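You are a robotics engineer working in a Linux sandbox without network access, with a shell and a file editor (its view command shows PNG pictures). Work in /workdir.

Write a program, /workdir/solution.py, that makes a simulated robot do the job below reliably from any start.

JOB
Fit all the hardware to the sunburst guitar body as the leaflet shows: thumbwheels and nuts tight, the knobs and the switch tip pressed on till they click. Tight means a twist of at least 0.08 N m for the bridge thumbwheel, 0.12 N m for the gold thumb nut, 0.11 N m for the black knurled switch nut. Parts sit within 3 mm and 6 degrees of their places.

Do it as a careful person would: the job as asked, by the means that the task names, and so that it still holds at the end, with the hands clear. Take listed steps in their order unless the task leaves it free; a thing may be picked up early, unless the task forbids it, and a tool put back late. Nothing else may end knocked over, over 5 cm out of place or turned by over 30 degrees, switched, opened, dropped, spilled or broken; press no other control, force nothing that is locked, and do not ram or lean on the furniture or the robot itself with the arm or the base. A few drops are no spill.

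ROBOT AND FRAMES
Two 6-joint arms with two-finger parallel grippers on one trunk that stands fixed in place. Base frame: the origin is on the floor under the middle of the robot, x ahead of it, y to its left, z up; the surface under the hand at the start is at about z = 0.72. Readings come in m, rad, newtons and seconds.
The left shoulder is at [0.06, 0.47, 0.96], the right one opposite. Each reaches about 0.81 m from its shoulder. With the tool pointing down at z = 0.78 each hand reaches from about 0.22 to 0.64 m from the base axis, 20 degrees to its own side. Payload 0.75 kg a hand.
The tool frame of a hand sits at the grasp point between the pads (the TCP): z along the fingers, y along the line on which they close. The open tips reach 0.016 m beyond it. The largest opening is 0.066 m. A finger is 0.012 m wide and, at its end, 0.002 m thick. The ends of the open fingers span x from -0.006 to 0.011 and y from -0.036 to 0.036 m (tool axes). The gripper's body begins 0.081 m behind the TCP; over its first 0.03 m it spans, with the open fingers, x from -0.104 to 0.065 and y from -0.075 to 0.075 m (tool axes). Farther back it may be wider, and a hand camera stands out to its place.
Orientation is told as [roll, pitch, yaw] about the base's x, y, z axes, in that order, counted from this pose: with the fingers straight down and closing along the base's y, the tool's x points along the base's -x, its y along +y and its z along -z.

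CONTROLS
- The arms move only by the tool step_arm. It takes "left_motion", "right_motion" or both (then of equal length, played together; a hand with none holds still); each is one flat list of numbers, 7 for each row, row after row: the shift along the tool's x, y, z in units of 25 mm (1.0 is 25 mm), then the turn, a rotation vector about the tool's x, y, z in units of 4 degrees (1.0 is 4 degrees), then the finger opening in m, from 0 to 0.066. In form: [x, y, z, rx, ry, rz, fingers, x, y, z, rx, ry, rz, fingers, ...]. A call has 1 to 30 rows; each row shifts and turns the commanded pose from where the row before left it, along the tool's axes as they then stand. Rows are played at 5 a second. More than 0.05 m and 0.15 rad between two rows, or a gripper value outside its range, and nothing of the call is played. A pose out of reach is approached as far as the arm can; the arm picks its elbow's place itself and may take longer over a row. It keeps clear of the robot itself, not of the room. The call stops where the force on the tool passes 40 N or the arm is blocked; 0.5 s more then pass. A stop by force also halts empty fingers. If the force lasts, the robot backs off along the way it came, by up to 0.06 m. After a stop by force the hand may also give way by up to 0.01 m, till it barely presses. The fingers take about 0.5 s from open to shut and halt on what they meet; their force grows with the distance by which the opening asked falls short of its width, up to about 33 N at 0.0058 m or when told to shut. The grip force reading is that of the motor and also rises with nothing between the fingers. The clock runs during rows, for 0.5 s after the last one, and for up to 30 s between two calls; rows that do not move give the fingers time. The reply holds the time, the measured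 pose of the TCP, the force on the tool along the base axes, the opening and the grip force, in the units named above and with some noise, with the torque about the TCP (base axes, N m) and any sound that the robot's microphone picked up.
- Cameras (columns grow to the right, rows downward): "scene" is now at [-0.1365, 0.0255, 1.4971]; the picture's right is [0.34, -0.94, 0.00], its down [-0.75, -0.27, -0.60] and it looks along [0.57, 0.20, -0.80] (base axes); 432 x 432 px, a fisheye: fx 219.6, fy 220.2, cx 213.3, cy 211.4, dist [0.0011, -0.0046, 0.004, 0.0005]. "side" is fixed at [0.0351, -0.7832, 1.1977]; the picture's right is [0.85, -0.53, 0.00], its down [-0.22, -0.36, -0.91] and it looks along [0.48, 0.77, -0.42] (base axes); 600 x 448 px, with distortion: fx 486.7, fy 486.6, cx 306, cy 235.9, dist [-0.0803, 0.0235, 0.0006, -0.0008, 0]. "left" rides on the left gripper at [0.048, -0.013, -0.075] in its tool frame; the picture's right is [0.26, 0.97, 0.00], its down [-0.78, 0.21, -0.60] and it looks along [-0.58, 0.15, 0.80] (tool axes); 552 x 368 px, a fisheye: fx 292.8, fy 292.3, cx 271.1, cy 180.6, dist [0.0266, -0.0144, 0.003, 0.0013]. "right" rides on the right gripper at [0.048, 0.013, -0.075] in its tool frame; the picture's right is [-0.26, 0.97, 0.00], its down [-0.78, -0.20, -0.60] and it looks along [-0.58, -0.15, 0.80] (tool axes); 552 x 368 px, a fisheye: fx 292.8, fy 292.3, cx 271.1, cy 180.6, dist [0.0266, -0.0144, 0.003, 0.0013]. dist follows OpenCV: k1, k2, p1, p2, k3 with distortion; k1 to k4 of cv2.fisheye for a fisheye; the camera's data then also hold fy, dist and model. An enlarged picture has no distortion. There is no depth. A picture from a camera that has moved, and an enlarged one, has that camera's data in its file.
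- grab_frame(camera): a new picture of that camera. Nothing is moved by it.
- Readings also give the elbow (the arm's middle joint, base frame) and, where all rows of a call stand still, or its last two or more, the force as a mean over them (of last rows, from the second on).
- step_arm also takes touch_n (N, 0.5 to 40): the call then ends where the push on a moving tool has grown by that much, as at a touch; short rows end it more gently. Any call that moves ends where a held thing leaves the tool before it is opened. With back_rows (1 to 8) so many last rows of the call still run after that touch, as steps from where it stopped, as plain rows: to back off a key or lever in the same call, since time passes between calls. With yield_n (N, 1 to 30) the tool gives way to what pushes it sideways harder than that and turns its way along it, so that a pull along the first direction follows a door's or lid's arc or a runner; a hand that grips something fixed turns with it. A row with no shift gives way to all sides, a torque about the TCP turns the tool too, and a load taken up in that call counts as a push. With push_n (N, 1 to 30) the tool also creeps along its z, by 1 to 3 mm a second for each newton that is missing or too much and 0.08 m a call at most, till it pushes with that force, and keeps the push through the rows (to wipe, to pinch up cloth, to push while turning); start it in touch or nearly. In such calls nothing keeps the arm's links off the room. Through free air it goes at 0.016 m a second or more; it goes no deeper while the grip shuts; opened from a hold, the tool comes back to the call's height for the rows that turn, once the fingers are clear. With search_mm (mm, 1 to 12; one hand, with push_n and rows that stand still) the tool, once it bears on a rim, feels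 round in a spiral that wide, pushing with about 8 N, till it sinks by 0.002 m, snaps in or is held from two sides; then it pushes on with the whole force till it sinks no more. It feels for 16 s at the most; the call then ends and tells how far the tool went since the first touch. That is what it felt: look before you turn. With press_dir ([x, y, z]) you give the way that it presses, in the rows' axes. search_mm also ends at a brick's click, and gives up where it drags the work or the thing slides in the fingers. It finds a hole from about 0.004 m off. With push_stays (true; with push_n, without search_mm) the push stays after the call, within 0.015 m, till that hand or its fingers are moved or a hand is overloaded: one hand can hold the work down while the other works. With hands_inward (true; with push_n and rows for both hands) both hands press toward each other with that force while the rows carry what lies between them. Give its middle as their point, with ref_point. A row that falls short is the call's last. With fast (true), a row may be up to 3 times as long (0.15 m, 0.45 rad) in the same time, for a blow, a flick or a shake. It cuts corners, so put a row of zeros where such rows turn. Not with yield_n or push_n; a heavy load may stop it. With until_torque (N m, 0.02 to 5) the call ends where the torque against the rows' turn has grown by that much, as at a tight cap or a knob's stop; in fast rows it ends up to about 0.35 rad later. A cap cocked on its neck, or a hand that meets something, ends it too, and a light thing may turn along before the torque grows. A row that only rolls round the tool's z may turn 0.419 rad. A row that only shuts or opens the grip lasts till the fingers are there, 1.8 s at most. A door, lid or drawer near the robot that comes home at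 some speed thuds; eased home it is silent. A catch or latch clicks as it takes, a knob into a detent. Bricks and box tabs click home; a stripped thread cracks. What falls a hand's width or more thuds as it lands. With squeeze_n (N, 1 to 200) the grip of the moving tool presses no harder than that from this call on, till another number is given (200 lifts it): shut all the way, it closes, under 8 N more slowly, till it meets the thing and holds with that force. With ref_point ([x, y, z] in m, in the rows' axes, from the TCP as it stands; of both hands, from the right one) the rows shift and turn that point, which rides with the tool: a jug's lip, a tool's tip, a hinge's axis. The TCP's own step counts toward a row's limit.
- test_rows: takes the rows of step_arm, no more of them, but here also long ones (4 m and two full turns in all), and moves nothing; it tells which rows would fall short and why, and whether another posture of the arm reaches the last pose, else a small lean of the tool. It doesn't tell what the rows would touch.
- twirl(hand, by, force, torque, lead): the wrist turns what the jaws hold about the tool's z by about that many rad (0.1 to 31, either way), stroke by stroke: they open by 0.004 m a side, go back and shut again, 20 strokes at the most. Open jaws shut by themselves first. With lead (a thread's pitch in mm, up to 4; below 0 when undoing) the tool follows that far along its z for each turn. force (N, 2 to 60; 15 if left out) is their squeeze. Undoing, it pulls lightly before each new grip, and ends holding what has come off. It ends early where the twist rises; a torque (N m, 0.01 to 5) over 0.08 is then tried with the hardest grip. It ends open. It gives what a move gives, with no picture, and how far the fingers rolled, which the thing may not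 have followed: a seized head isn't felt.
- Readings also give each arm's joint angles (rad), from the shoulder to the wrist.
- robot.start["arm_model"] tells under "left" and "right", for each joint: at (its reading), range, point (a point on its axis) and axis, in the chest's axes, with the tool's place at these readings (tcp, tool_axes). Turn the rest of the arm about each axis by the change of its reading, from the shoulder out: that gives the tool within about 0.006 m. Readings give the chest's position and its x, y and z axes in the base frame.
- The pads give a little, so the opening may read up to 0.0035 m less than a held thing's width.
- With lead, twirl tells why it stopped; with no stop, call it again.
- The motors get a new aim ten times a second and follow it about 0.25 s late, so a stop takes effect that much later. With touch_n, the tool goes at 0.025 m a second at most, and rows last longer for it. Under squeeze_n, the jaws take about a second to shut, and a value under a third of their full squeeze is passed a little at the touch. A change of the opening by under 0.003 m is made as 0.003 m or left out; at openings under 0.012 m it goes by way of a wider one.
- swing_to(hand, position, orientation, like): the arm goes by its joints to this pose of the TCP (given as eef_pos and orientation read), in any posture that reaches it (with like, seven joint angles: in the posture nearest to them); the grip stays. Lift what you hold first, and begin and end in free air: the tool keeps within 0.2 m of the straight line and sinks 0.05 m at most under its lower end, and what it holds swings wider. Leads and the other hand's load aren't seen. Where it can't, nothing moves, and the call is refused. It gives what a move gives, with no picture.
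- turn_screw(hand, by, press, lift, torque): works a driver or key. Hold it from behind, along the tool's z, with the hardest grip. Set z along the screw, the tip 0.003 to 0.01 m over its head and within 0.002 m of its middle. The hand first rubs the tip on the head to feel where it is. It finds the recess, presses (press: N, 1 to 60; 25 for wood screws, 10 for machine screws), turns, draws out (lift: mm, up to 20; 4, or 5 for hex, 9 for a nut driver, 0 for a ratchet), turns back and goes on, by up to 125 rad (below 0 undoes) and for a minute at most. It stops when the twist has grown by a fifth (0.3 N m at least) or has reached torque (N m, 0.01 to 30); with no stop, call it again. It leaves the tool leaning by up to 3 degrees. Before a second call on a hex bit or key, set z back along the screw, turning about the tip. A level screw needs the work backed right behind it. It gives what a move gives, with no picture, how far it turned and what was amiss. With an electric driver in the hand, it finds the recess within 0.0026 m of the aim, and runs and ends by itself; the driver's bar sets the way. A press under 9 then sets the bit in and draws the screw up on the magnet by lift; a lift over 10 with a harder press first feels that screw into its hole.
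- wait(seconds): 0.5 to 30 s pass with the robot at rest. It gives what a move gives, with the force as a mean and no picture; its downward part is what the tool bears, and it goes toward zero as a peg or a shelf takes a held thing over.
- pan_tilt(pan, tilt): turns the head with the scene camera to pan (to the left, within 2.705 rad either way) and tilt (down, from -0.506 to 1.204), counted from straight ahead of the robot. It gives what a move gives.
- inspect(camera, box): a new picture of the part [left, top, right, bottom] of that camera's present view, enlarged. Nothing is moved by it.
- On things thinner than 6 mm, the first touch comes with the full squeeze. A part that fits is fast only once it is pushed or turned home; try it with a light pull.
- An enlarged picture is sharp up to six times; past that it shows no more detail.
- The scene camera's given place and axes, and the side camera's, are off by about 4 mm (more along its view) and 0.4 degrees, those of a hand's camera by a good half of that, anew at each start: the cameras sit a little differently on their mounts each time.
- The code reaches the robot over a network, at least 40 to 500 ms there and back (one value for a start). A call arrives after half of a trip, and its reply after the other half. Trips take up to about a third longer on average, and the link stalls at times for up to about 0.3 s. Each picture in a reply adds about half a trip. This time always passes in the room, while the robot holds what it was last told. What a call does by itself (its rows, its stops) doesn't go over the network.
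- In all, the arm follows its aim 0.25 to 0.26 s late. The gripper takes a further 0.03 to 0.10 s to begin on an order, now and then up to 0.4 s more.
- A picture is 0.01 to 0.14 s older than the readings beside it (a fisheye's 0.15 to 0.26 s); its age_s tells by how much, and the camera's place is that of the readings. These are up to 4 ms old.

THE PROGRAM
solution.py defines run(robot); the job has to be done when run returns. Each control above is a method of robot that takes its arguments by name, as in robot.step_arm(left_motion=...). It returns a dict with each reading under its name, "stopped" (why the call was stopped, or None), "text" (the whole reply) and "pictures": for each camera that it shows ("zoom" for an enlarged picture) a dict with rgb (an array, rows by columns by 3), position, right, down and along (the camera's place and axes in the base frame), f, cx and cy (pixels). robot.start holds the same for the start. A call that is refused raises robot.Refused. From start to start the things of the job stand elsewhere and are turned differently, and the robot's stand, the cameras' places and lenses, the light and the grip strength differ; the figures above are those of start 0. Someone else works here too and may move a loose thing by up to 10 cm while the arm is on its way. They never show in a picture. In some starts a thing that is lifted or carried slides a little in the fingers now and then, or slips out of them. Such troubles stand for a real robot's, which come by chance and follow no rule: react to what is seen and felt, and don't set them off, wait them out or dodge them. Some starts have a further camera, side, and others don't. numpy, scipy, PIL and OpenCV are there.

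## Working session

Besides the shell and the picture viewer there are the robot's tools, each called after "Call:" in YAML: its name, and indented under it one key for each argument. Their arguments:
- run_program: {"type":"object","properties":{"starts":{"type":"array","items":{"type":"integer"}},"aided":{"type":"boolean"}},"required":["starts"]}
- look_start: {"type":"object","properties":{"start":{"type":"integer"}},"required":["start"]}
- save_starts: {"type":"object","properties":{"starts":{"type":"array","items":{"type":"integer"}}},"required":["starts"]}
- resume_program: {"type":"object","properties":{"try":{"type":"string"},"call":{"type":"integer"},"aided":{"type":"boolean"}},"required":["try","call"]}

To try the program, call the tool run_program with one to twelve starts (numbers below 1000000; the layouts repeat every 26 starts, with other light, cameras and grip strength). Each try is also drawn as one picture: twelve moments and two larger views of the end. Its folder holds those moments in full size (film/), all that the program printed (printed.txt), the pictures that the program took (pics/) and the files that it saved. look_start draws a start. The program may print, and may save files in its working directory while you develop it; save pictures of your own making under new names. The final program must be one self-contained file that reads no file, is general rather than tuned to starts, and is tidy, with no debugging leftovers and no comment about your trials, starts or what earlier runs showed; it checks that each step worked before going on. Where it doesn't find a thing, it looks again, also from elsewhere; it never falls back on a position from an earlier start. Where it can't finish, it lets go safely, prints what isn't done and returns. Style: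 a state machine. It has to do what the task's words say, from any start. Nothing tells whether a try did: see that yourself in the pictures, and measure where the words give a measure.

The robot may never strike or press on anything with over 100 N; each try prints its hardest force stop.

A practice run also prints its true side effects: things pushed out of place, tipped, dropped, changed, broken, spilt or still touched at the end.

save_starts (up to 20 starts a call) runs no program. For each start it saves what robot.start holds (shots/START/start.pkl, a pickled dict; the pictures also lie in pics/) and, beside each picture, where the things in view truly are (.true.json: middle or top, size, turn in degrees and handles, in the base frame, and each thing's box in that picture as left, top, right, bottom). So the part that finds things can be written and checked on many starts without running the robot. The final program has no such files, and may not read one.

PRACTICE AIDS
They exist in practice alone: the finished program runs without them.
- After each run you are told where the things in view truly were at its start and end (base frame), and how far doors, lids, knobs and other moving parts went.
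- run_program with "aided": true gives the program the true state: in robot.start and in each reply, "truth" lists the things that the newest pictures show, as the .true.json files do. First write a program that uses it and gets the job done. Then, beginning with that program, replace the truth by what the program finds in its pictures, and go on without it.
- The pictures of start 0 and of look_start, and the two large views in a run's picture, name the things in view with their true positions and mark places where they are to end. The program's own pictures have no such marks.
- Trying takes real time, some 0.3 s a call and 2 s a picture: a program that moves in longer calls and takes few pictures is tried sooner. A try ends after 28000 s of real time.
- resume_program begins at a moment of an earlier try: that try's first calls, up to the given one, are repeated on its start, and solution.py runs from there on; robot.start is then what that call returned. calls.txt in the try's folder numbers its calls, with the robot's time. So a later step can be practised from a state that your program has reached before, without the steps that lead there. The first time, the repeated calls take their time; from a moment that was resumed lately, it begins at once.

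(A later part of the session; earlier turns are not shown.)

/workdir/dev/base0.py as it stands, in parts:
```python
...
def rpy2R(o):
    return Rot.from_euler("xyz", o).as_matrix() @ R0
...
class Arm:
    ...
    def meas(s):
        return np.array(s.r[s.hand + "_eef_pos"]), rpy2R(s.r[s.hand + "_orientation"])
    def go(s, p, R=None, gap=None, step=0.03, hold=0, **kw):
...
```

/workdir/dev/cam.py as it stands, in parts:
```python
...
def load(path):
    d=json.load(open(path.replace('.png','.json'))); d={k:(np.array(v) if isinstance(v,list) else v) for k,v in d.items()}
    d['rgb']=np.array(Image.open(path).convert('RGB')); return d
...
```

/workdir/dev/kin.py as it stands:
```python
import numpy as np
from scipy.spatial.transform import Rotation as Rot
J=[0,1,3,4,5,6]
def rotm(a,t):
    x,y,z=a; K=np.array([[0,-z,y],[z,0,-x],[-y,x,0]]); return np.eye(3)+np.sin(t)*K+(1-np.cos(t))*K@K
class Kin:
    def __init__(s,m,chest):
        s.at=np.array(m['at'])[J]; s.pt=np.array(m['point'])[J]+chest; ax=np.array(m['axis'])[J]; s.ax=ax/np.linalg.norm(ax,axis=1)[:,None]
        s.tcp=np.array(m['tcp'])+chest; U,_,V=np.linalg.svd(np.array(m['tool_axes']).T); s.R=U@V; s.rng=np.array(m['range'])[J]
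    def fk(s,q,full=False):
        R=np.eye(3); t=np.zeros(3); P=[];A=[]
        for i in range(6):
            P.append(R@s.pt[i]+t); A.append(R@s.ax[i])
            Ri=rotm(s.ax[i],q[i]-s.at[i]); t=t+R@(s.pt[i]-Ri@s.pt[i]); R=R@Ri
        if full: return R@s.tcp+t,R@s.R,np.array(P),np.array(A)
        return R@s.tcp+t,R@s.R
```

```bash
cd /workdir; cat dev/cam.py dev/v0.py; cat dev/ba0.py | head -150
```

```text
import numpy as np, cv2, json, pickle
from PIL import Image
def load(path):
    d=json.load(open(path.replace('.png','.json'))); d={k:(np.array(v) if isinstance(v,list) else v) for k,v in d.items()}
    d['rgb']=np.array(Image.open(path).convert('RGB')); return d
def project(pic,P,R=None,t=None):
    R=np.stack([pic['right'],pic['down'],pic['along']],1) if R is None else R
    t=pic['position'] if t is None else t
    q=(np.asarray(P,float)-t)@R
    m=pic.get('model'); fx=pic['f']; fy=pic.get('fy',fx)
    if m=='fisheye':
        r=np.hypot(q[...,0],q[...,1])+1e-12; th=np.arctan2(r,q[...,2]); k=pic['dist']; t2=th*th
        s=th*(1+t2*(k[0]+t2*(k[1]+t2*(k[2]+t2*k[3]))))/r
        x,y=q[...,0]*s,q[...,1]*s
    else:
        x,y=q[...,0]/q[...,2],q[...,1]/q[...,2]
        if m=='radial':
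            k=pic['dist']; r2=x*x+y*y; s=1+r2*(k[0]+r2*(k[1]+r2*k[4]))
            x,y=x*s+2*k[2]*x*y+k[3]*(r2+2*x*x), y*s+k[2]*(r2+2*y*y)+2*k[3]*x*y
    return np.stack([fx*x+pic['cx'],fy*y+pic['cy']],-1)
def ortho(pic,x0,x1,y0,y1,z,res,R=None,t=None):
    X,Y=np.meshgrid(np.arange(x1,x0,-res),np.arange(y1,y0,-res),indexing='ij')
    uv=project(pic,np.stack([X,Y,0*X+z],-1),R,t).astype(np.float32)
    return cv2.remap(pic['rgb'],uv[...,0],uv[...,1],cv2.INTER_CUBIC)
import sys,pickle; sys.path.insert(0,'/workdir/dev')
from cam import *
from kin import *
from scipy.optimize import least_squares
OUT=np.array([(130,1290),(135,1230),(152,1175),(200,1120),(245,1065),(275,1015),(284,975),(275,920),(266,880),(272,850),(310,825),(380,812),(440,814),(520,835),(600,870),(680,912),(750,940),(800,946),(870,930),(930,905),(1000,883),(1100,868),(1170,872),(1230,892),(1275,925),(1287,960),(1280,990),(1240,1015),(1150,1035),(1080,1055),(1048,1080),(1040,1120),(1043,1200),(1047,1250),(1035,1300),(1010,1335),(1025,1358),(1090,1385),(1140,1420),(1160,1460),(1145,1500),(1090,1530),(1030,1538),(960,1530),(890,1503),(830,1482),(780,1476),(700,1498),(620,1542),(540,1590),(460,1615),(400,1622),(330,1608),(260,1570),(200,1510),(155,1430),(135,1360)],float)
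OUT=np.stack([0.28-(OUT[:,1]-723)*0.0004,0.56-OUT[:,0]*0.0004],1)  # washer frame
RES=0.002
def tex():
    X,Y=np.meshgrid(np.arange(-0.3,0.5,RES),np.arange(-0.4,1.0,RES),indexing='ij')
    base=np.zeros(X.shape+(3,),np.float32); base[:]=(150,110,75)
    base[(X>-.087)&(X<.258)&(Y>-.168)&(Y<.725)]=(215,160,95)
    base[(X>-.08)&(X<.25)&(Y>.045)&(Y<.51)]=(68,64,62)
    m=np.zeros(X.shape,np.uint8); cv2.fillPoly(m,[np.round((OUT[:,::-1]-[-.4,-.3])/RES).astype(np.int32)],1)
    d=cv2.distanceTransform(m,cv2.DIST_L2,5)*RES
    top=np.stack([np.interp(d,[0,.004,.015,.03,.06],c) for c in ([35,45,110,165,215],[22,20,25,40,90],[20,18,18,18,15])],-1).astype(np.float32)
    for y0,y1,w in ((.314,.353,.0355),(.279,.296,.0335),(.222,.261,.0355),(.154,.211,.025)):
        top[(abs(X-.085)<w)&(Y>y0)&(Y<y1)]=(130,85,45)
    valid=((X>-.135)&(X<.30)).astype(np.float32)
    return base,top,m.astype(np.float32),valid
TEX=tex()
def rays(pic,uv):
    x=(uv[...,0]-pic['cx'])/pic['f']; y=(uv[...,1]-pic['cy'])/pic.get('fy',pic['f'])
    if pic.get('model')=='fisheye':
        r=np.hypot(x,y)+1e-12; th=r.copy(); k=pic['dist']
        for _ in range(6):
            t2=th*th; th=r/(1+t2*(k[0]+t2*(k[1]+t2*(k[2]+t2*k[3]))))
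        return np.stack([x*np.sin(th)/r,y*np.sin(th)/r,np.cos(th)],-1)
    d=np.stack([x,y,1+0*x],-1); return d/np.linalg.norm(d,axis=-1,keepdims=True)
def render(D,R,t,w):
    d=D@R.T; dz=np.minimum(d[...,2],-1e-3)
    def at(z,T):
        P=t+d*((z-t[2])/dz)[...,None]
        return cv2.remap(T,((P[...,1]-w[1]+.4)/RES).astype(np.float32),((P[...,0]-w[0]+.3)/RES).astype(np.float32),cv2.INTER_LINEAR)
    im=at(.729,TEX[0]); v=at(.729,TEX[3])
    for z in (.732,.746,.76):
        a=at(z,TEX[2])[...,None]; im=im*(1-a)+a*np.float32([30,18,14])
    a=at(.775,TEX[2]); im=im*(1-a[...,None])+a[...,None]*at(.775,TEX[1])
    return im,np.maximum(v,a)
def feat(im):
    s=im.sum(-1)+30
    return np.stack([(im[...,0]-im[...,1])/s*3,(im[...,1]-im[...,2])/s*6,np.log(s)*.35],-1).astype(np.float32)
def camR(p): 
    U,_,V=np.linalg.svd(np.stack([p['right'],p['down'],p['along']],1)); return U@V
def coarse(pic,w,free,R=None,t=None):
    R=camR(pic) if R is None else R; t=pic['position'].copy() if t is None else t
    k=4; uv=np.stack(np.meshgrid(np.arange(138)*k+1.5,np.arange(92)*k+1.5),-1); D=rays(pic,uv)
    I=feat(cv2.resize(pic['rgb'].astype(np.float32),(138,92),interpolation=cv2.INTER_AREA)); fr=cv2.resize(free,(138,92),interpolation=cv2.INTER_AREA)>.99
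    x=np.zeros(6); sc=np.array([.06]*3+[.012]*3)
    pose=lambda x:(Rot.from_rotvec(x[:3]).as_matrix()@R,t+x[3:])
    for sg in (5,5,3,3,3,2,2,1.2,1.2,1.2):
        im,v=render(D,*pose(x),w); m=(fr&(v>.99)).astype(np.float32)
        B=lambda F:cv2.GaussianBlur(F*m[...,None],(0,0),sg)[m>0]/cv2.GaussianBlur(m,(0,0),sg)[m>0][:,None]
        F0=B(feat(im)); Ib=B(I)
        Jm=np.stack([(B(feat(render(D,*pose(x+e),w)[0]))-B(feat(render(D,*pose(x-e),w)[0]))).ravel()/2/e.sum() for e in np.diag([.01]*3+[.002]*3)],1)
        n=len(F0); N=np.concatenate([np.tile(np.eye(3),(n,1)),np.tile(np.eye(3),(n,1))*(F0-F0.mean(0)).ravel()[:,None]],1)
        A=np.hstack([Jm,N]); r=(Ib-F0).ravel(); wt=np.ones(len(r))
        for _ in range(3):
            H=(A.T*wt)@A/(0.1**2*sg*sg*30); g=(A.T*wt)@r/(0.1**2*sg*sg*30); H[:6,:6]+=np.diag(1/sc**2); g[:6]-=x/sc**2; H[9:,9:]+=np.eye(3)*10
            dx=np.linalg.solve(H,g); wt=1/(1+((r-A@dx)/.08)**2)
        x+=dx[:6]
    return pose(x)+(x,np.mean(abs(r-A@dx)))
def fingermask(pics):
    a=np.stack([cv2.GaussianBlur(p['rgb'],(0,0),1.5)[...,0] for p in pics]).astype(np.float32)
    m=(np.percentile(a,85,axis=0)<105).astype(np.uint8)
    m=cv2.morphologyEx(m,cv2.MORPH_CLOSE,np.ones((45,45),np.uint8)); m=cv2.morphologyEx(m,cv2.MORPH_OPEN,np.ones((5,5),np.uint8))
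    return 1-cv2.dilate(m,np.ones((13,13),np.uint8)).astype(np.float32)
if __name__=='__main__':
    import time
    np.set_printoptions(precision=1,suppress=True,linewidth=200)
    allp=[]; ims=[]
    Ds={s:pickle.load(open(f'runs/008_start{s}/data.pkl','rb')) for s in (0,1,2,10)}
    for s,d in Ds.items():
        w=[t for t in d['start']['truth'] if 'washer' in t['name']][0]['centre']
        for h in ('left','right'):
            L=[l for l in d['log'] if l['hand']==h]; free=fingermask([l['pic'] for l in L]); X=[]
            for l in L:
                R,t,x,e=coarse(l['pic'],w,free); X.append(np.r_[np.degrees(x[:3]),x[3:]*1000,e*100])
                allp.append(dict(s=s,h=h,w=np.array(w),pic=l['pic'],r=l['r'],R=R,t=t,free=free>0,cmd=l['cmd']))
            print(s,h,np.median(X,0),np.std(X,0))
            if s==0 and h=='left': print(np.array(X))
            a=allp[-3]; uv=np.stack(np.meshgrid(np.arange(552.),np.arange(368.)),-1)
            im,v=render(rays(a['pic'],uv),a['R'],a['t'],w); o=a['pic']['rgb'].copy(); o[(cv2.Canny(im.astype(np.uint8),100,200)>0)]=(0,255,0); o[free==0]//=2; ims.append(o)
    pickle.dump((allp,{s:d['start']['arm_model'] for s,d in Ds.items()}),open('/tmp/allp.pkl','wb'))
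    Image.fromarray(np.vstack([np.hstack(ims[i:i+3]) for i in (0,3)])).save('/tmp/m.png')
from v0 import *
from scipy.interpolate import CubicSpline
from scipy import ndimage
np.set_printoptions(precision=2,suppress=True,linewidth=200)
names=dict(bx0=-.087,bx1=.258,by0=-.168,by1=.725,mx0=-.08,mx1=.25,my0=.045,my1=.51,mz=.002,top=.046,cx=.085,yaw=0.,
  a0=.314,a1=.353,aw=.0355,b0=.279,b1=.296,bw=.0335,c0=.222,c1=.261,cw=.0355,d0=.154,d1=.211,dw=.025,jx=-.089,jy=.471,jr=.007,re=.005)
K0=list(names); 
def resamp(O,n):
    s=np.r_[0,np.cumsum(np.linalg.norm(np.roll(O,-1,0)-O,axis=1))]; sp=CubicSpline(s,np.vstack([O,O[:1]]),bc_type='periodic'); u=np.linspace(0,s[-1],n,endpoint=False); return sp(u),sp(u,1)
O=OUT.copy()
if np.sum(O[:,0]*np.roll(O[:,1],-1)-O[:,1]*np.roll(O[:,0],-1))<0: O=O[::-1]
O,OT=resamp(O,80); ON=np.stack([OT[:,1],-OT[:,0]],1); ON/=np.linalg.norm(ON,axis=1)[:,None]; O=O-[.085,0]
def rect(x0,x1,y0,y1,z,n):
    C=np.array([[x0,y0,z],[x1,y0,z],[x1,y1,z],[x0,y1,z]]); P=[];T=[]
    for i in range(4):
        a,b=C[i],C[(i+1)%4]; m=n[i%2]; P.append(a+(b-a)*((np.arange(m)+1)/(m+1))[:,None]); T.append(np.tile((b-a)/np.linalg.norm(b-a),(m,1)))
    return np.vstack(P),np.vstack(T)
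def gen(th):
    d=dict(zip(K0,th)); off=th[len(K0):]; S=[]
    def add(PT,kind,g,r=0):
        P,T=PT
        if g:
            Rz=rotm([0,0,1],d['yaw']); P=(P-[0,.3,0])@Rz.T+[d['cx'],.3,d['top']]; T=T@Rz.T
        S.append((P,T,np.full(len(P),kind),np.full(len(P),r)))
    add(rect(d['bx0'],d['bx1'],d['by0'],d['by1'],0,(50,130)),0,0)
    add(rect(d['mx0'],d['mx1'],d['my0'],d['my1'],d['mz'],(60,80)),1,0)
    for k in 'abcd': add(rect(-d[k+'w'],d[k+'w'],d[k+'0'],d[k+'1'],0,(14,4 if k=='b' else 8)),2,1)
    a=np.arange(10)*np.pi/5
    add((np.stack([d['jx']+d['jr']*np.cos(a),d['jy']+d['jr']*np.sin(a),0*a],1),np.stack([-np.sin(a),np.cos(a),0*a],1)),3,1)
    sp=CubicSpline(np.arange(81),np.vstack([O+ON*off[:,None],(O+ON*off[:,None])[:1]]),bc_type='periodic'); u=np.arange(320)/4; p=sp(u); t=sp(u,1); t/=np.linalg.norm(t,axis=1)[:,None]
    p=p-d['re']*np.stack([t[:,1],-t[:,0]],1)
    add((np.c_[p,0*u-d['re']],np.c_[t,0*u]),4,1,d['re'])
    return [np.concatenate(x) for x in zip(*S)]
WANT=np.array([[0,-.3,-1],[0,.3,1],[1,.3,0],[.5,.3,1],[-.3,0,1.]])
def place(P,T,r,kind,t,mz):
    m=np.cross(T,t-P); m/=np.linalg.norm(m,axis=1)[:,None]; Q=P+m*r[:,None]
    facing=np.einsum('ij,ij->i',np.cross(T,[0,0,1]),t-P)>0
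    Q[:,2]-=((kind==1)&facing)*mz
    return Q,m,facing
def measure(pic,F,R,t,Q,m,want,L):
    uv=project(pic,Q,R,t); n=project(pic,Q+m*1e-4,R,t)-uv; n/=np.linalg.norm(n,axis=1)[:,None]; tt=np.stack([-n[:,1],n[:,0]],1)
    k=np.arange(-L-2,L+2.01,.5); g=(uv[:,None,None]+k[None,:,None,None]*n[:,None,None]+np.array([-1.5,0,1.5])[None,None,:,None]*tt[:,None,None]).astype(np.float32)
    pr=cv2.remap(F,g[...,0].reshape(len(Q),-1),g[...,1].reshape(len(Q),-1),cv2.INTER_LINEAR,borderMode=cv2.BORDER_REPLICATE).reshape(len(Q),len(k),3,3).mean(2)
    f=feat(pr); sc=np.einsum('ikc,ic->ik',f[:,6:]-f[:,:-6],want)[:,1:-1]; kk=k[4:-4]
    j=np.argmax(np.minimum(sc,.5+.1*sc)*np.exp(-.5*(kk/(L*.7))**2),1); I=np.arange(len(Q)); s=sc[I,j]; j=j+4
    dv=pr[I,j+4]-pr[I,j-4]; w=np.einsum('ikc,ic->ik',pr[:,2:]-pr[:,:-2],dv); w=np.maximum(w,0)
    win=abs(np.arange(1,len(k)-1)[None]-j[:,None])<=3; w=w*win; w=np.maximum(w-.4*w.max(1)[:,None],0)+1e-9*win
    off=(w*k[1:-1]).sum(1)/w.sum(1)
    return uv+off[:,None]*n,n,s
def gmask(th):
    P,T,kind,r=gen(th); m=np.zeros((800,1400),np.uint8); cv2.fillPoly(m,[np.round((P[kind==4][:,1::-1]+[.4,.3])/.001).astype(np.int32)],1); return cv2.dilate(m,cv2.getStructuringElement(cv2.MORPH_ELLIPSE,(19,19)))
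def visible(a,Q,kind,facing,t,gm):
    uv=project(a['pic'],Q,a['R'],t); h,w=a['pic']['rgb'].shape[:2]
    ok=(uv[:,0]>5)&(uv[:,0]<w-6)&(uv[:,1]>5)&(uv[:,1]<h-6)
    ok&=a['free'][np.clip(uv[:,1],0,h-1).astype(int),np.clip(uv[:,0],0,w-1).astype(int)]
    d=t-Q; ok&=d[:,2]/np.linalg.norm(d,axis=1)>.3
    for z in (0.002,.015,.03,.046):
        X=Q+d*((z-Q[:,2])/d[:,2])[:,None]; ok&=~((kind<2)&(gm[np.clip((X[:,0]+.3)/.001,0,799).astype(int),np.clip((X[:,1]+.4)/.001,0,1399).astype(int)]>0))
    return ok&~((kind==4)&facing)
def jac(pic,R,t,Q,n):
    u0=project(pic,Q,R,t); G=np.stack([np.einsum('ij,ij->i',project(pic,Q+e,R,t)-u0,n)/1e-5 for e in np.eye(3)*1e-5],1)
    return u0,G,np.hstack([np.cross(G,Q-t),-G])
if __name__=='__main__':
    allp,models=pickle.load(open('/tmp/allp.pkl','rb'))
    th=np.r_[list(names.values()),np.zeros(80)]; th0=th.copy(); sg=np.r_[[.005]*len(K0),[.004]*80]; sg[K0.index('mz')]=.001; sg[K0.index('re')]=.002
    for a in allp: a['F']=cv2.GaussianBlur(a['pic']['rgb'].astype(np.float32),(0,0),.7); a['o']=np.r_[a['w'][:2],.729]
    for it,L in enumerate((10,10,8,6,6,4,4,3,3,3,3)):
        P,T,kind,r=gen(th); gm=gmask(th); K=len(th)
        dg=[gen(th+e) for e in np.eye(K)*1e-5]; JP=np.stack([(g[0]-P)/1e-5 for g in dg],-1); Jr=np.stack([(g[3]-r)/1e-5 for g in dg],-1)
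        Hs=np.diag(1/sg**2); gs=(th0-th)/sg**2; back=[]; res=[]
        for a in allp:
            t=a['t']-a['o']; Q,m,facing=place(P,T,r,kind,t,th[K0.index('mz')]); ok=visible(a,Q,kind,facing,t,gm)
            i=np.flatnonzero(ok); uv,n,s=measure(a['pic'],a['F'],a['R'],t,Q[i],m[i],WANT[kind[i]],L)
            u0,G,Jc=jac(a['pic'],a['R'],t,Q[i],n); e=np.einsum('ij,ij->i',uv-u0,n)
            Jq=JP[i]+m[i][:,:,None]*Jr[i][:,None,:]; Jq[(kind[i]==1)&facing[i],2,K0.index('mz')]=0
            Jm=np.einsum('ij,ijk->ik',G,Jq); w0=np.clip((s-.03)/.1,0,1)/.5**2
            x0=np.r_[Rot.from_matrix(a['R']@camR(a['pic']).T).as_rotvec(),a['t']-a['pic']['position']]; pr=1/np.array([.05]*3+[.008]*3)**2
            dx=np.zeros(6)
            for c in (L/2,L/3,L/5,L/7):
                w=w0/(1+((e-Jc@dx)/c)**2); Hc=(Jc.T*w)@Jc+np.diag(pr); gc=(Jc.T*w)@e-pr*x0; dx=np.linalg.solve(Hc,gc)
            Hcm=(Jc.T*w)@Jm; Hi=np.linalg.inv(Hc); Hs+=(Jm.T*w)@Jm-Hcm.T@Hi@Hcm; gs+=(Jm.T*w)@e-Hcm.T@Hi@gc; back.append((Hi,gc,Hcm)); a['cov']=Hi
            a['res']=(e-Jc@dx)[s>.08]; res.append(np.c_[kind[i],e-Jc@dx][s>.08]); a['dbg']=(u0,uv,s)
        dth=np.linalg.solve(Hs,gs)*(it>0); th+=dth
        for a,(Hi,gc,Hcm) in zip(allp,back):
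            dx=Hi@(gc-Hcm@dth); a['R']=Rot.from_rotvec(dx[:3]).as_matrix()@a['R']; a['t']=a['t']+dx[3:]
        res=np.vstack(res); print(it,[np.round(np.median(abs(res[res[:,0]==k,1])),2) for k in range(5)])
    print({k:round(v*1000,2) for k,v in zip(K0,th)}); print(th[len(K0):]*1000)
    ims=[]
    for a in allp[5::22]:
        o=a['pic']['rgb'].copy()
        for u,v,s in zip(*a['dbg']): cv2.circle(o,tuple(np.round(u).astype(int)),1,(0,255,0) if np.linalg.norm(u-v)<.7 and s>.08 else (0,0,255),-1)
        ims.append(o)
    Image.fromarray(np.vstack([np.hstack(ims[i:i+3]) for i in (0,3)])).save('/tmp/m.png')
    for a in allp: del a['F']
    pickle.dump((allp,models,th),open('/tmp/allp2.pkl','wb'))
```

View /workdir/start0/pics/000_scene.png

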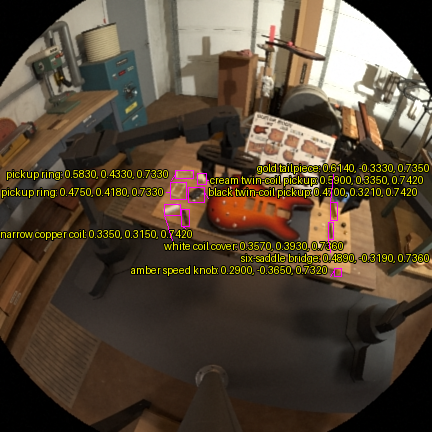

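```bash
cd /workdir; ls runs/005_start0/pics | grep png; ls runs/007_start0/pics | grep png; ls runs/009_start0/pics | grep png; cat dev/mont.py; cat shots/0/pics/*scene*.true.json | head -c 5000
```

```text
000_left.png
000_right.png
000_scene.png
000_side.png
002_right.png
003_zoom.png
004_zoom.png
005_zoom.png
006_zoom.png
007_zoom.png
008_zoom.png
009_zoom.png
010_zoom.png
012_zoom.png
013_zoom.png
017_left.png
018_zoom.png
020_left.png
021_zoom.png
023_left.png
024_zoom.png
027_left.png
028_zoom.png
030_left.png
031_zoom.png
000_left.png
000_right.png
000_scene.png
000_side.png
002_zoom.png
005_zoom.png
007_zoom.png
010_zoom.png
012_zoom.png
015_right.png
017_zoom.png
025_zoom.png
027_zoom.png
000_left.png
000_right.png
000_scene.png
000_side.png
005_scene.png
006_zoom.png
008_scene.png
009_zoom.png
011_scene.png
012_zoom.png
014_scene.png
015_zoom.png
017_scene.png
018_zoom.png
019_zoom.png
020_zoom.png
021_zoom.png
022_zoom.png
import sys
from PIL import Image, ImageDraw
def mont(files, out, cols=3, w=None):
    ims=[Image.open(f).convert('RGB') for f in files]
    if w: ims=[i.resize((w,int(i.height*w/i.width)),Image.LANCZOS) for i in ims]
    W=max(i.width for i in ims); H=max(i.height for i in ims)
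    rows=(len(ims)+cols-1)//cols
    M=Image.new('RGB',(W*cols,H*rows))
    for k,(i,f) in enumerate(zip(ims,files)):
        M.paste(i,((k%cols)*W,(k//cols)*H)); ImageDraw.Draw(M).text(((k%cols)*W+3,(k//cols)*H+3),f.split('/')[-1],fill=(0,255,0))
    M.save(out)
if __name__=='__main__':
    mont(sys.argv[4:], sys.argv[1], int(sys.argv[2]), int(sys.argv[3]) or None)
{"time_s": 0.0, "things": [{"name": "cream twin-coil pickup", "centre": [0.59, 0.335, 0.742], "size": [0.038, 0.07, 0.027], "yaw": -90.0, "tilt": 0, "foot_top_z": [0.729, 0.756], "box": [197, 173, 206, 184]}, {"name": "pickup ring", "centre": [0.583, 0.433, 0.733], "size": [0.047, 0.089, 0.009], "yaw": 25.0, "tilt": 0, "foot_top_z": [0.729, 0.738], "box": [175, 170, 193, 178]}, {"name": "black twin-coil pickup", "centre": [0.47, 0.321, 0.742], "size": [0.038, 0.07, 0.027], "yaw": -117.0, "tilt": 0, "foot_top_z": [0.729, 0.756], "box": [188, 187, 204, 202]}, {"name": "pickup ring", "centre": [0.475, 0.418, 0.733], "size": [0.047, 0.089, 0.009], "yaw": -90.0, "tilt": 0, "foot_top_z": [0.729, 0.738], "box": [170, 182, 186, 199]}, {"name": "narrow copper coil", "centre": [0.335, 0.315, 0.742], "size": [0.016, 0.066, 0.027], "yaw": -53.0, "tilt": 0, "foot_top_z": [0.729, 0.756], "box": [181, 209, 189, 226]}, {"name": "white coil cover", "centre": [0.357, 0.393, 0.736], "size": [0.021, 0.071, 0.014], "yaw": 47.0, "tilt": 0, "foot_top_z": [0.729, 0.743], "box": [164, 204, 180, 215]}, {"name": "six-saddle bridge", "centre": [0.489, -0.319, 0.736], "size": [0.014, 0.09, 0.014], "yaw": -84.0, "tilt": 0, "foot_top_z": [0.729, 0.743], "box": [328, 222, 333, 239]}, {"name": "gold tailpiece", "centre": [0.614, -0.333, 0.735], "size": [0.019, 0.104, 0.012], "yaw": -78.0, "tilt": 0, "foot_top_z": [0.729, 0.741], "box": [330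, 202, 337, 220]}, {"name": "cream switch washer", "centre": [0.385, -0.255, 0.738], "size": [0.034, 0.034, 0.002], "yaw": -90.0, "tilt": 0, "foot_top_z": [0.737, 0.739]}, {"name": "barrel jack", "centre": [0.433, -0.388, 0.743], "size": [0.022, 0.022, 0.028], "yaw": 87.0, "tilt": 0, "foot_top_z": [0.729, 0.757]}, {"name": "bridge thumbwheel", "centre": [0.352, -0.321, 0.732], "size": [0.019, 0.019, 0.006], "yaw": 8.0, "tilt": 0, "foot_top_z": [0.729, 0.735]}, {"name": "gold thumb nut", "centre": [0.289, -0.257, 0.726], "size": [0.016, 0.016, 0.012], "yaw": 31.0, "tilt": 0, "foot_top_z": [0.72, 0.732]}, {"name": "bridge thumbwheel", "centre": [0.476, -0.245, 0.732], "size": [0.019, 0.019, 0.006], "yaw": -173.0, "tilt": 0, "foot_top_z": [0.729, 0.735]}, {"name": "gold thumb nut", "centre": [0.499, -0.397, 0.735], "size": [0.016, 0.016, 0.012], "yaw": -109.0, "tilt": 0, "foot_top_z": [0.729, 0.741]}, {"name": "amber speed knob", "centre": [0.334, -0.271, 0.736], "size": [0.024, 0.024, 0.015], "yaw": 22.0, "tilt": 0, "foot_top_z": [0.729, 0.744]}, {"name": "amber speed knob", "centre": [0.29, -0.365, 0.732], "size": [0.024, 0.024, 0.015], "yaw": 153.0, "tilt": 30, "foot_top_z": [0.718, 0.747], "box": [334, 268, 341, 276]}]}
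```

```bash
cd /workdir; python3 dev/mont.py /tmp/m1.png 3 500 runs/005_start0/pics/0{17_left,18_zoom,21_zoom,24_zoom,28_zoom,31_zoom}.png; python3 dev/mont.py /tmp/m2.png 3 500 runs/009_start0/pics/0{06,09,12,15,18}_zoom.png runs/005_start0/pics/003_zoom.png;  python3 dev/mont.py /tmp/m3.png 3 500 runs/007_start0/pics/0{02,05,07,10,12}_zoom.png runs/007_start0/pics/015_right.png
```

```text
(no output)
```

View /tmp/m1.png

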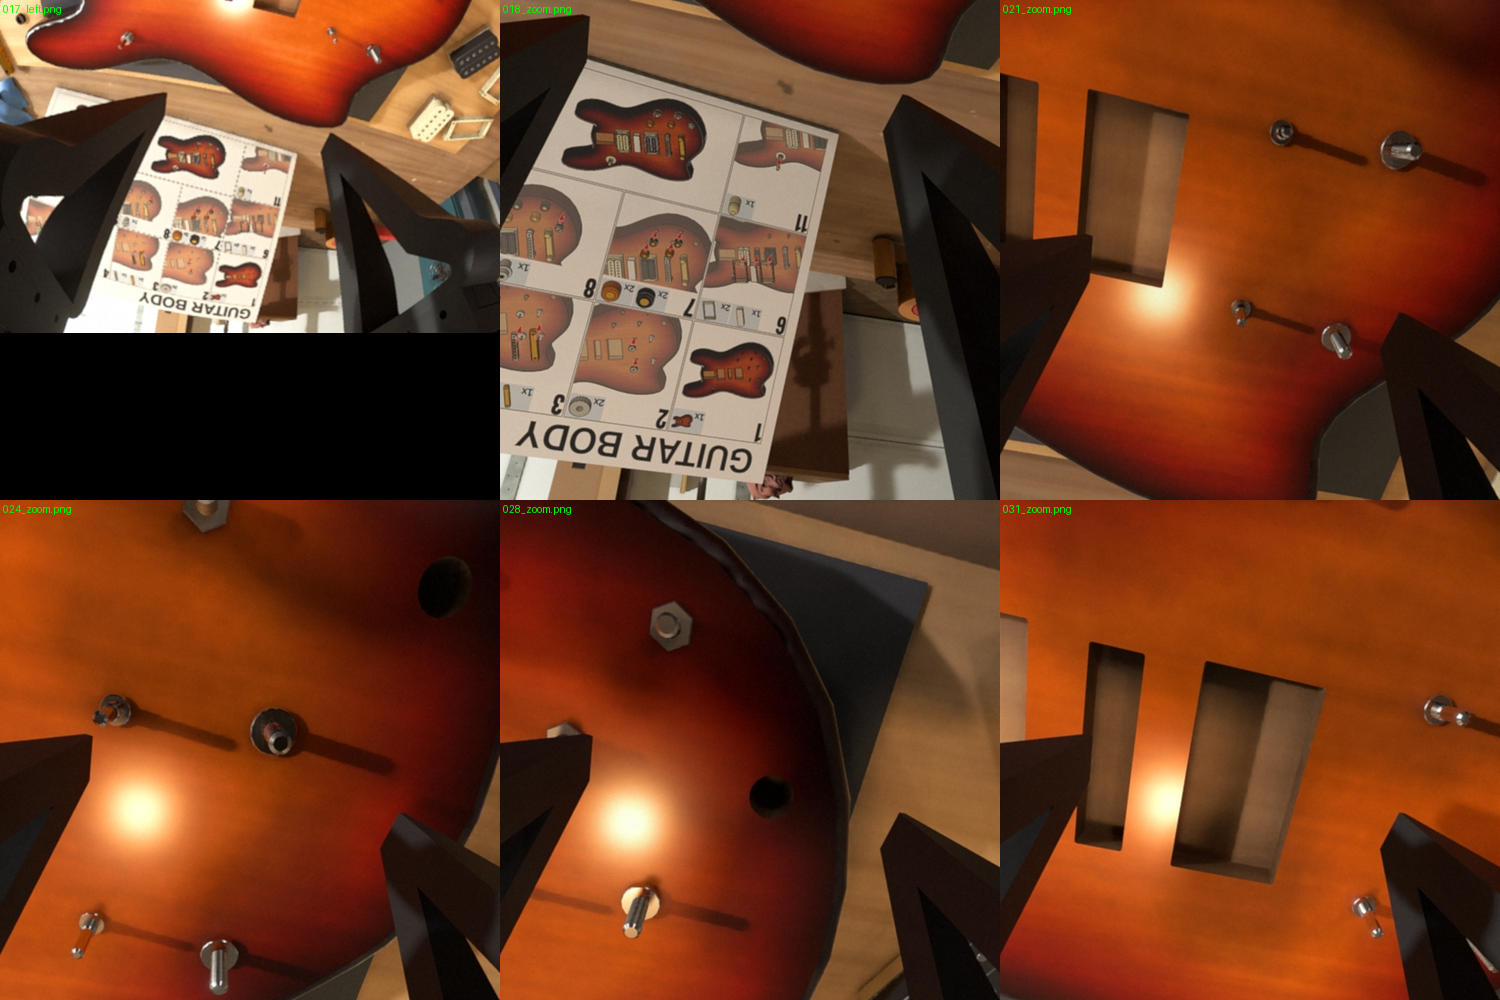

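View /tmp/m2.png

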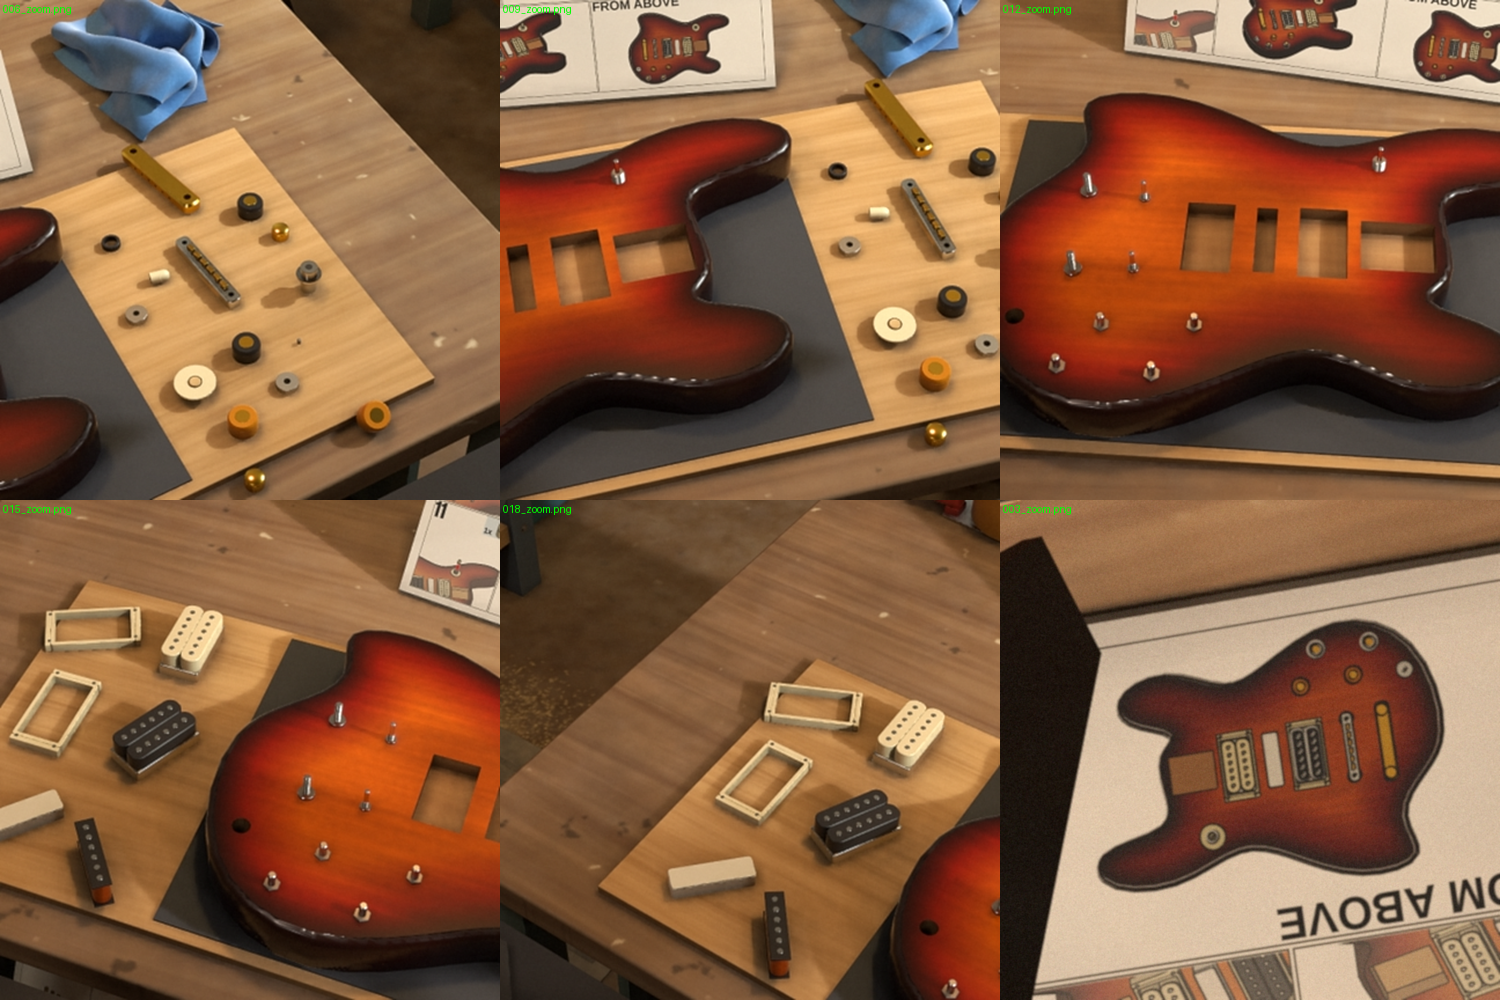

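View /tmp/m3.png

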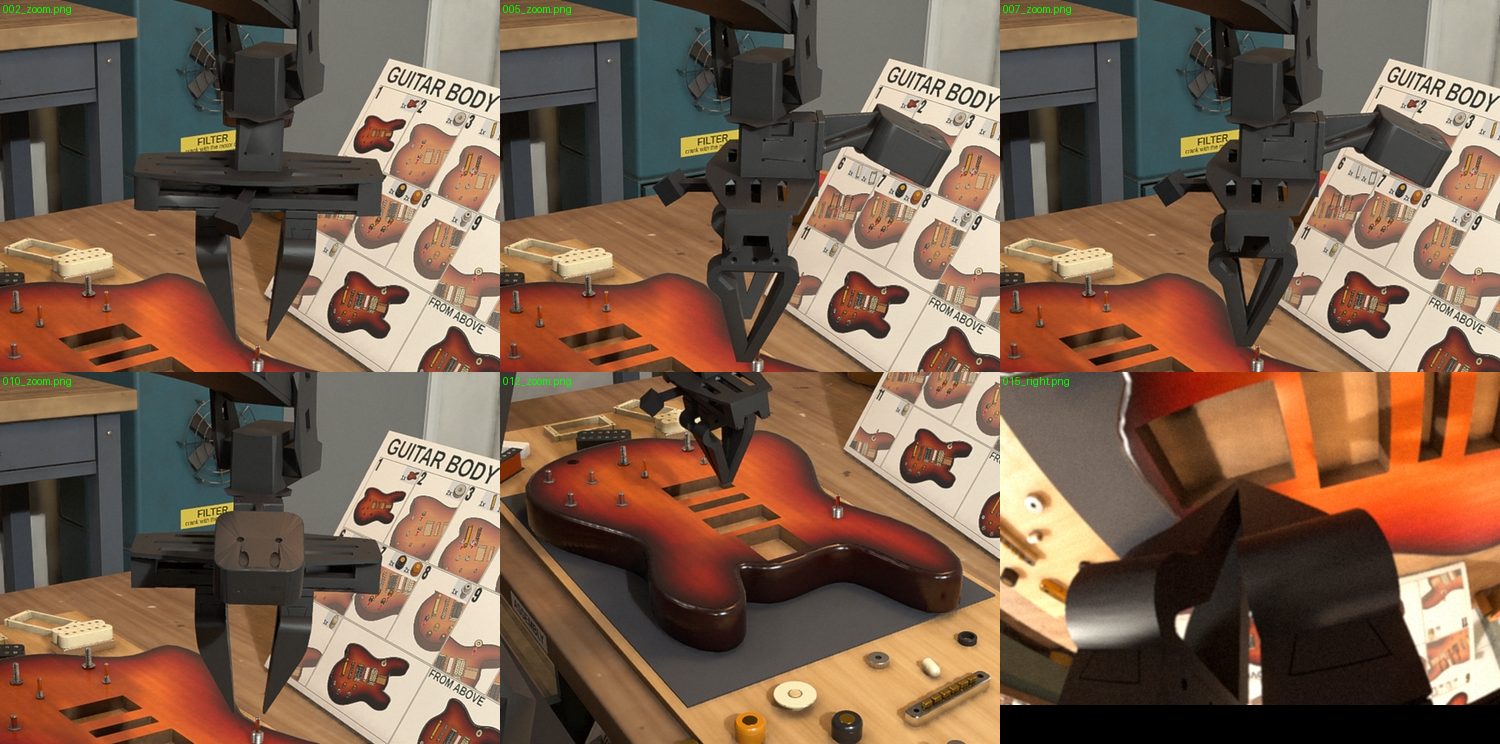

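```bash
cd /workdir; cat > /tmp/probe.py <<'EOF'
def run(robot):
    L=Arm(robot,'left'); R=Arm(robot,'right'); log=[]
    def shot(a,box=None,tag=''):
        r=robot.grab_frame(camera=a.hand) if box is None else robot.inspect(camera=a.hand,box=box)
        p=list(r['pictures'].values())[0]; log.append(dict(hand=a.hand,box=box,tag=tag,pic=dict(p),r={k:v for k,v in a.r.items() if k!='pictures'}))
    L.go([0.42,0.50,0.86],rpy2R([0,0,0.0]),hold=2); R.go([0.42,-0.40,0.86],rpy2R([0,0,0.0]),hold=2)
    for g in (0.066,0.05,0.035,0.02,0.008,0.0):
        for a in (L,R):
            a.go(a.p,gap=g,hold=4); shot(a); shot(a,[160,70,390,300])
    L.go([0.40,0.10,0.92],rpy2R([0,0,0]),gap=0.04,hold=2)
    R.go([0.40,-0.10,0.95],rpy2R([0,0,0]),gap=0.066)
    R.go([0.40,-0.06,0.95],rpy2R([0,-0.8,np.pi/2]),hold=2)
    for yaw in (0,0.5,1.0,1.57,-0.7):
        L.go(L.p,rpy2R([0,0,yaw]),hold=3); shot(R,None,'other')
        pc=log[-1]['pic']; q=(L.meas()[0]-pc['position'])@np.stack([pc['right'],pc['down'],pc['along']],1); r=np.hypot(*q[:2]); th=np.arctan2(r,q[2])
        u,v=pc['cx']+pc['f']*th*q[0]/r,pc['cy']+pc['f']*th*q[1]/r; v=min(max(v-15,80),288)
        shot(R,[int(u-80),int(v-80),int(u+80),int(v+80)],'other'); log[-1]['L']={k:v for k,v in L.r.items() if k!='pictures'}
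    pickle.dump(dict(log=log,start={k:v for k,v in robot.start.items()}),open('data.pkl','wb'))
EOF
cat dev/base0.py /tmp/probe.py | grep -v 'print(s.hand' > solution.py
```

```text
(no output)
```

Call:
run_program:
  starts: [0,10]

```text
start 0: the program ran to its end; ended at 64 s after 56 calls; force stops 0; side effects: none; picture: runs/011_start0/film.png
truly, at the start (base frame, m): cream twin-coil pickup middle [0.59, 0.335, 0.742], turned -90.0 degrees; pickup ring middle [0.583, 0.433, 0.733], turned 25.0 degrees; black twin-coil pickup middle [0.47, 0.321, 0.742], turned -117.0 degrees; pickup ring middle [0.475, 0.418, 0.733], turned -90.0 degrees; narrow copper coil middle [0.335, 0.315, 0.742], turned -53.0 degrees; white coil cover middle [0.357, 0.393, 0.736], turned 47.0 degrees; six-saddle bridge middle [0.489, -0.319, 0.736], turned -84.0 degrees; gold tailpiece middle [0.614, -0.333, 0.735], turned -78.0 degrees; cream switch washer middle [0.385, -0.255, 0.738], turned -90.0 degrees; barrel jack middle [0.433, -0.388, 0.743], turned 87.0 degrees; bridge thumbwheel middle [0.352, -0.321, 0.732], turned 8.0 degrees; gold thumb nut middle [0.289, -0.257, 0.726], turned 31.0 degrees; bridge thumbwheel middle [0.476, -0.245, 0.732], turned -173.0 degrees; gold thumb nut middle [0.499, -0.397, 0.735], turned -109.0 degrees; amber speed knob middle [0.334, -0.271, 0.736], turned 22.0 degrees; amber speed knob middle [0.29, -0.365, 0.732], turned 153.0 degrees
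truly, at the end (base frame, m): cream twin-coil pickup middle [0.59, 0.335, 0.742], turned -90.0 degrees; pickup ring middle [0.583, 0.433, 0.733], turned 25.0 degrees; black twin-coil pickup middle [0.47, 0.321, 0.742], turned -117.0 degrees; pickup ring middle [0.475, 0.418, 0.733], turned -90.0 degrees; narrow copper coil middle [0.335, 0.315, 0.742], turned -53.0 degrees; white coil cover middle [0.357, 0.393, 0.736], turned 47.0 degrees; six-saddle bridge middle [0.489, -0.319, 0.736], turned -84.0 degrees; gold tailpiece middle [0.614, -0.333, 0.735], turned -78.0 degrees; cream switch washer middle [0.385, -0.255, 0.738], turned -90.0 degrees; barrel jack middle [0.433, -0.388, 0.743], turned 87.0 degrees; bridge thumbwheel middle [0.352, -0.321, 0.732], turned 8.0 degrees; gold thumb nut middle [0.289, -0.257, 0.726], turned 31.0 degrees; bridge thumbwheel middle [0.476, -0.245, 0.732], turned -173.0 degrees; gold thumb nut middle [0.499, -0.397, 0.735], turned -109.0 degrees; amber speed knob middle [0.334, -0.271, 0.736], turned 22.0 degrees; amber speed knob middle [0.29, -0.365, 0.732], turned 153.0 degrees

start 10: the program ran to its end; ended at 63 s after 56 calls; force stops 0; side effects: none; picture: runs/011_start10/film.png
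truly, at the start (base frame, m): cream twin-coil pickup middle [0.516, 0.392, 0.742], turned -92.0 degrees; pickup ring middle [0.54, 0.468, 0.733], turned -90.0 degrees; black twin-coil pickup middle [0.398, 0.362, 0.742], turned -81.0 degrees; pickup ring middle [0.403, 0.47, 0.733], turned 166.0 degrees; narrow copper coil middle [0.323, 0.407, 0.742], turned 174.0 degrees; white coil cover middle [0.267, 0.379, 0.736], turned 42.0 degrees; six-saddle bridge middle [0.483, -0.262, 0.736], turned -113.0 degrees; gold tailpiece middle [0.52, -0.315, 0.735], turned -90.0 degrees; cream switch washer middle [0.335, -0.205, 0.738], turned -90.0 degrees; barrel jack middle [0.337, -0.366, 0.743], turned -168.0 degrees; bridge thumbwheel middle [0.409, -0.251, 0.732], turned 101.0 degrees; gold thumb nut middle [0.238, -0.265, 0.726], turned -126.0 degrees; bridge thumbwheel middle [0.447, -0.208, 0.732], turned -12.0 degrees; gold thumb nut middle [0.299, -0.333, 0.735], turned -28.0 degrees; amber speed knob middle [0.285, -0.205, 0.736], turned -90.0 degrees; amber speed knob middle [0.229, -0.199, 0.732], turned -88.0 degrees
truly, at the end (base frame, m): cream twin-coil pickup middle [0.516, 0.392, 0.742], turned -92.0 degrees; pickup ring middle [0.54, 0.468, 0.733], turned -90.0 degrees; black twin-coil pickup middle [0.398, 0.362, 0.742], turned -81.0 degrees; pickup ring middle [0.403, 0.47, 0.733], turned 166.0 degrees; narrow copper coil middle [0.323, 0.407, 0.742], turned 174.0 degrees; white coil cover middle [0.267, 0.379, 0.736], turned 42.0 degrees; six-saddle bridge middle [0.483, -0.262, 0.736], turned -113.0 degrees; gold tailpiece middle [0.52, -0.315, 0.735], turned -90.0 degrees; cream switch washer middle [0.335, -0.205, 0.738], turned -90.0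 degrees; barrel jack middle [0.337, -0.366, 0.743], turned -168.0 degrees; bridge thumbwheel middle [0.409, -0.251, 0.732], turned 101.0 degrees; gold thumb nut middle [0.238, -0.265, 0.726], turned -126.0 degrees; bridge thumbwheel middle [0.447, -0.208, 0.732], turned -12.0 degrees; gold thumb nut middle [0.299, -0.333, 0.735], turned -28.0 degrees; amber speed knob middle [0.285, -0.205, 0.736], turned -90.0 degrees; amber speed knob middle [0.229, -0.199, 0.732], turned -88.0 degrees
```

```bash
cd /workdir; cat > /tmp/v.py <<'EOF'
import pickle,numpy as np,cv2
from PIL import Image
d=pickle.load(open('runs/011_start0/data.pkl','rb')); L=d['log']
for l in L[:24]: 
    if l['box'] and l['hand']=='right': print(l['r']['right_finger_gap'],{k:(np.round(v,4).tolist() if k!='rgb' else v.shape) for k,v in l['pic'].items() if k not in('model',)})
g=lambda im:(255*(im/255.)**.6).astype(np.uint8)
ims=[g(l['pic']['rgb']) for l in L[:24] if l['box'] and l['hand']=='right']
Image.fromarray(np.vstack([np.hstack(ims[:3]),np.hstack(ims[3:])])).save('/tmp/m1.png')
ims=[g(l['pic']['rgb']) for l in L[24:] if l['box']]; ims.append(cv2.resize(L[24]['pic']['rgb'],(552,552)))
Image.fromarray(np.vstack([np.hstack(ims[:3]),np.hstack(ims[3:])])).save('/tmp/m2.png')
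EOF
python3 /tmp/v.py
```

```text
0.066 {'position': [0.373, -0.3838, 0.937], 'right': [0.2569, 0.9664, 0.0075], 'down': [0.7744, -0.2106, 0.5966], 'along': [0.5781, -0.1475, -0.8025], 'f': 630.7, 'cx': 265.5, 'cy': 264.1, 'age_s': 0.164, 'rgb': (552, 552, 3)}
0.05 {'position': [0.3734, -0.3838, 0.9363], 'right': [0.2562, 0.9665, 0.0096], 'down': [0.7724, -0.2106, 0.5991], 'along': [0.5812, -0.1461, -0.8006], 'f': 630.7, 'cx': 265.5, 'cy': 264.1, 'age_s': 0.162, 'rgb': (552, 552, 3)}
0.035 {'position': [0.3729, -0.3843, 0.9359], 'right': [0.2566, 0.9665, 0.0089], 'down': [0.7738, -0.2109, 0.5974], 'along': [0.5792, -0.1464, -0.802], 'f': 630.7, 'cx': 265.5, 'cy': 264.1, 'age_s': 0.17, 'rgb': (552, 552, 3)}
0.02 {'position': [0.3729, -0.3844, 0.9356], 'right': [0.2558, 0.9667, 0.0097], 'down': [0.7735, -0.2107, 0.5978], 'along': [0.5799, -0.1454, -0.8016], 'f': 630.7, 'cx': 265.5, 'cy': 264.1, 'age_s': 0.178, 'rgb': (552, 552, 3)}
0.008 {'position': [0.3726, -0.3843, 0.9355], 'right': [0.2564, 0.9665, 0.0087], 'down': [0.775, -0.2109, 0.5957], 'along': [0.5776, -0.146, -0.8032], 'f': 630.7, 'cx': 265.5, 'cy': 264.1, 'age_s': 0.171, 'rgb': (552, 552, 3)}
0.0 {'position': [0.3728, -0.3844, 0.9352], 'right': [0.2555, 0.9668, 0.0096], 'down': [0.7746, -0.2105, 0.5964], 'along': [0.5787, -0.1449, -0.8026], 'f': 630.7, 'cx': 265.5, 'cy': 264.1, 'age_s': 0.176, 'rgb': (552, 552, 3)}
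```

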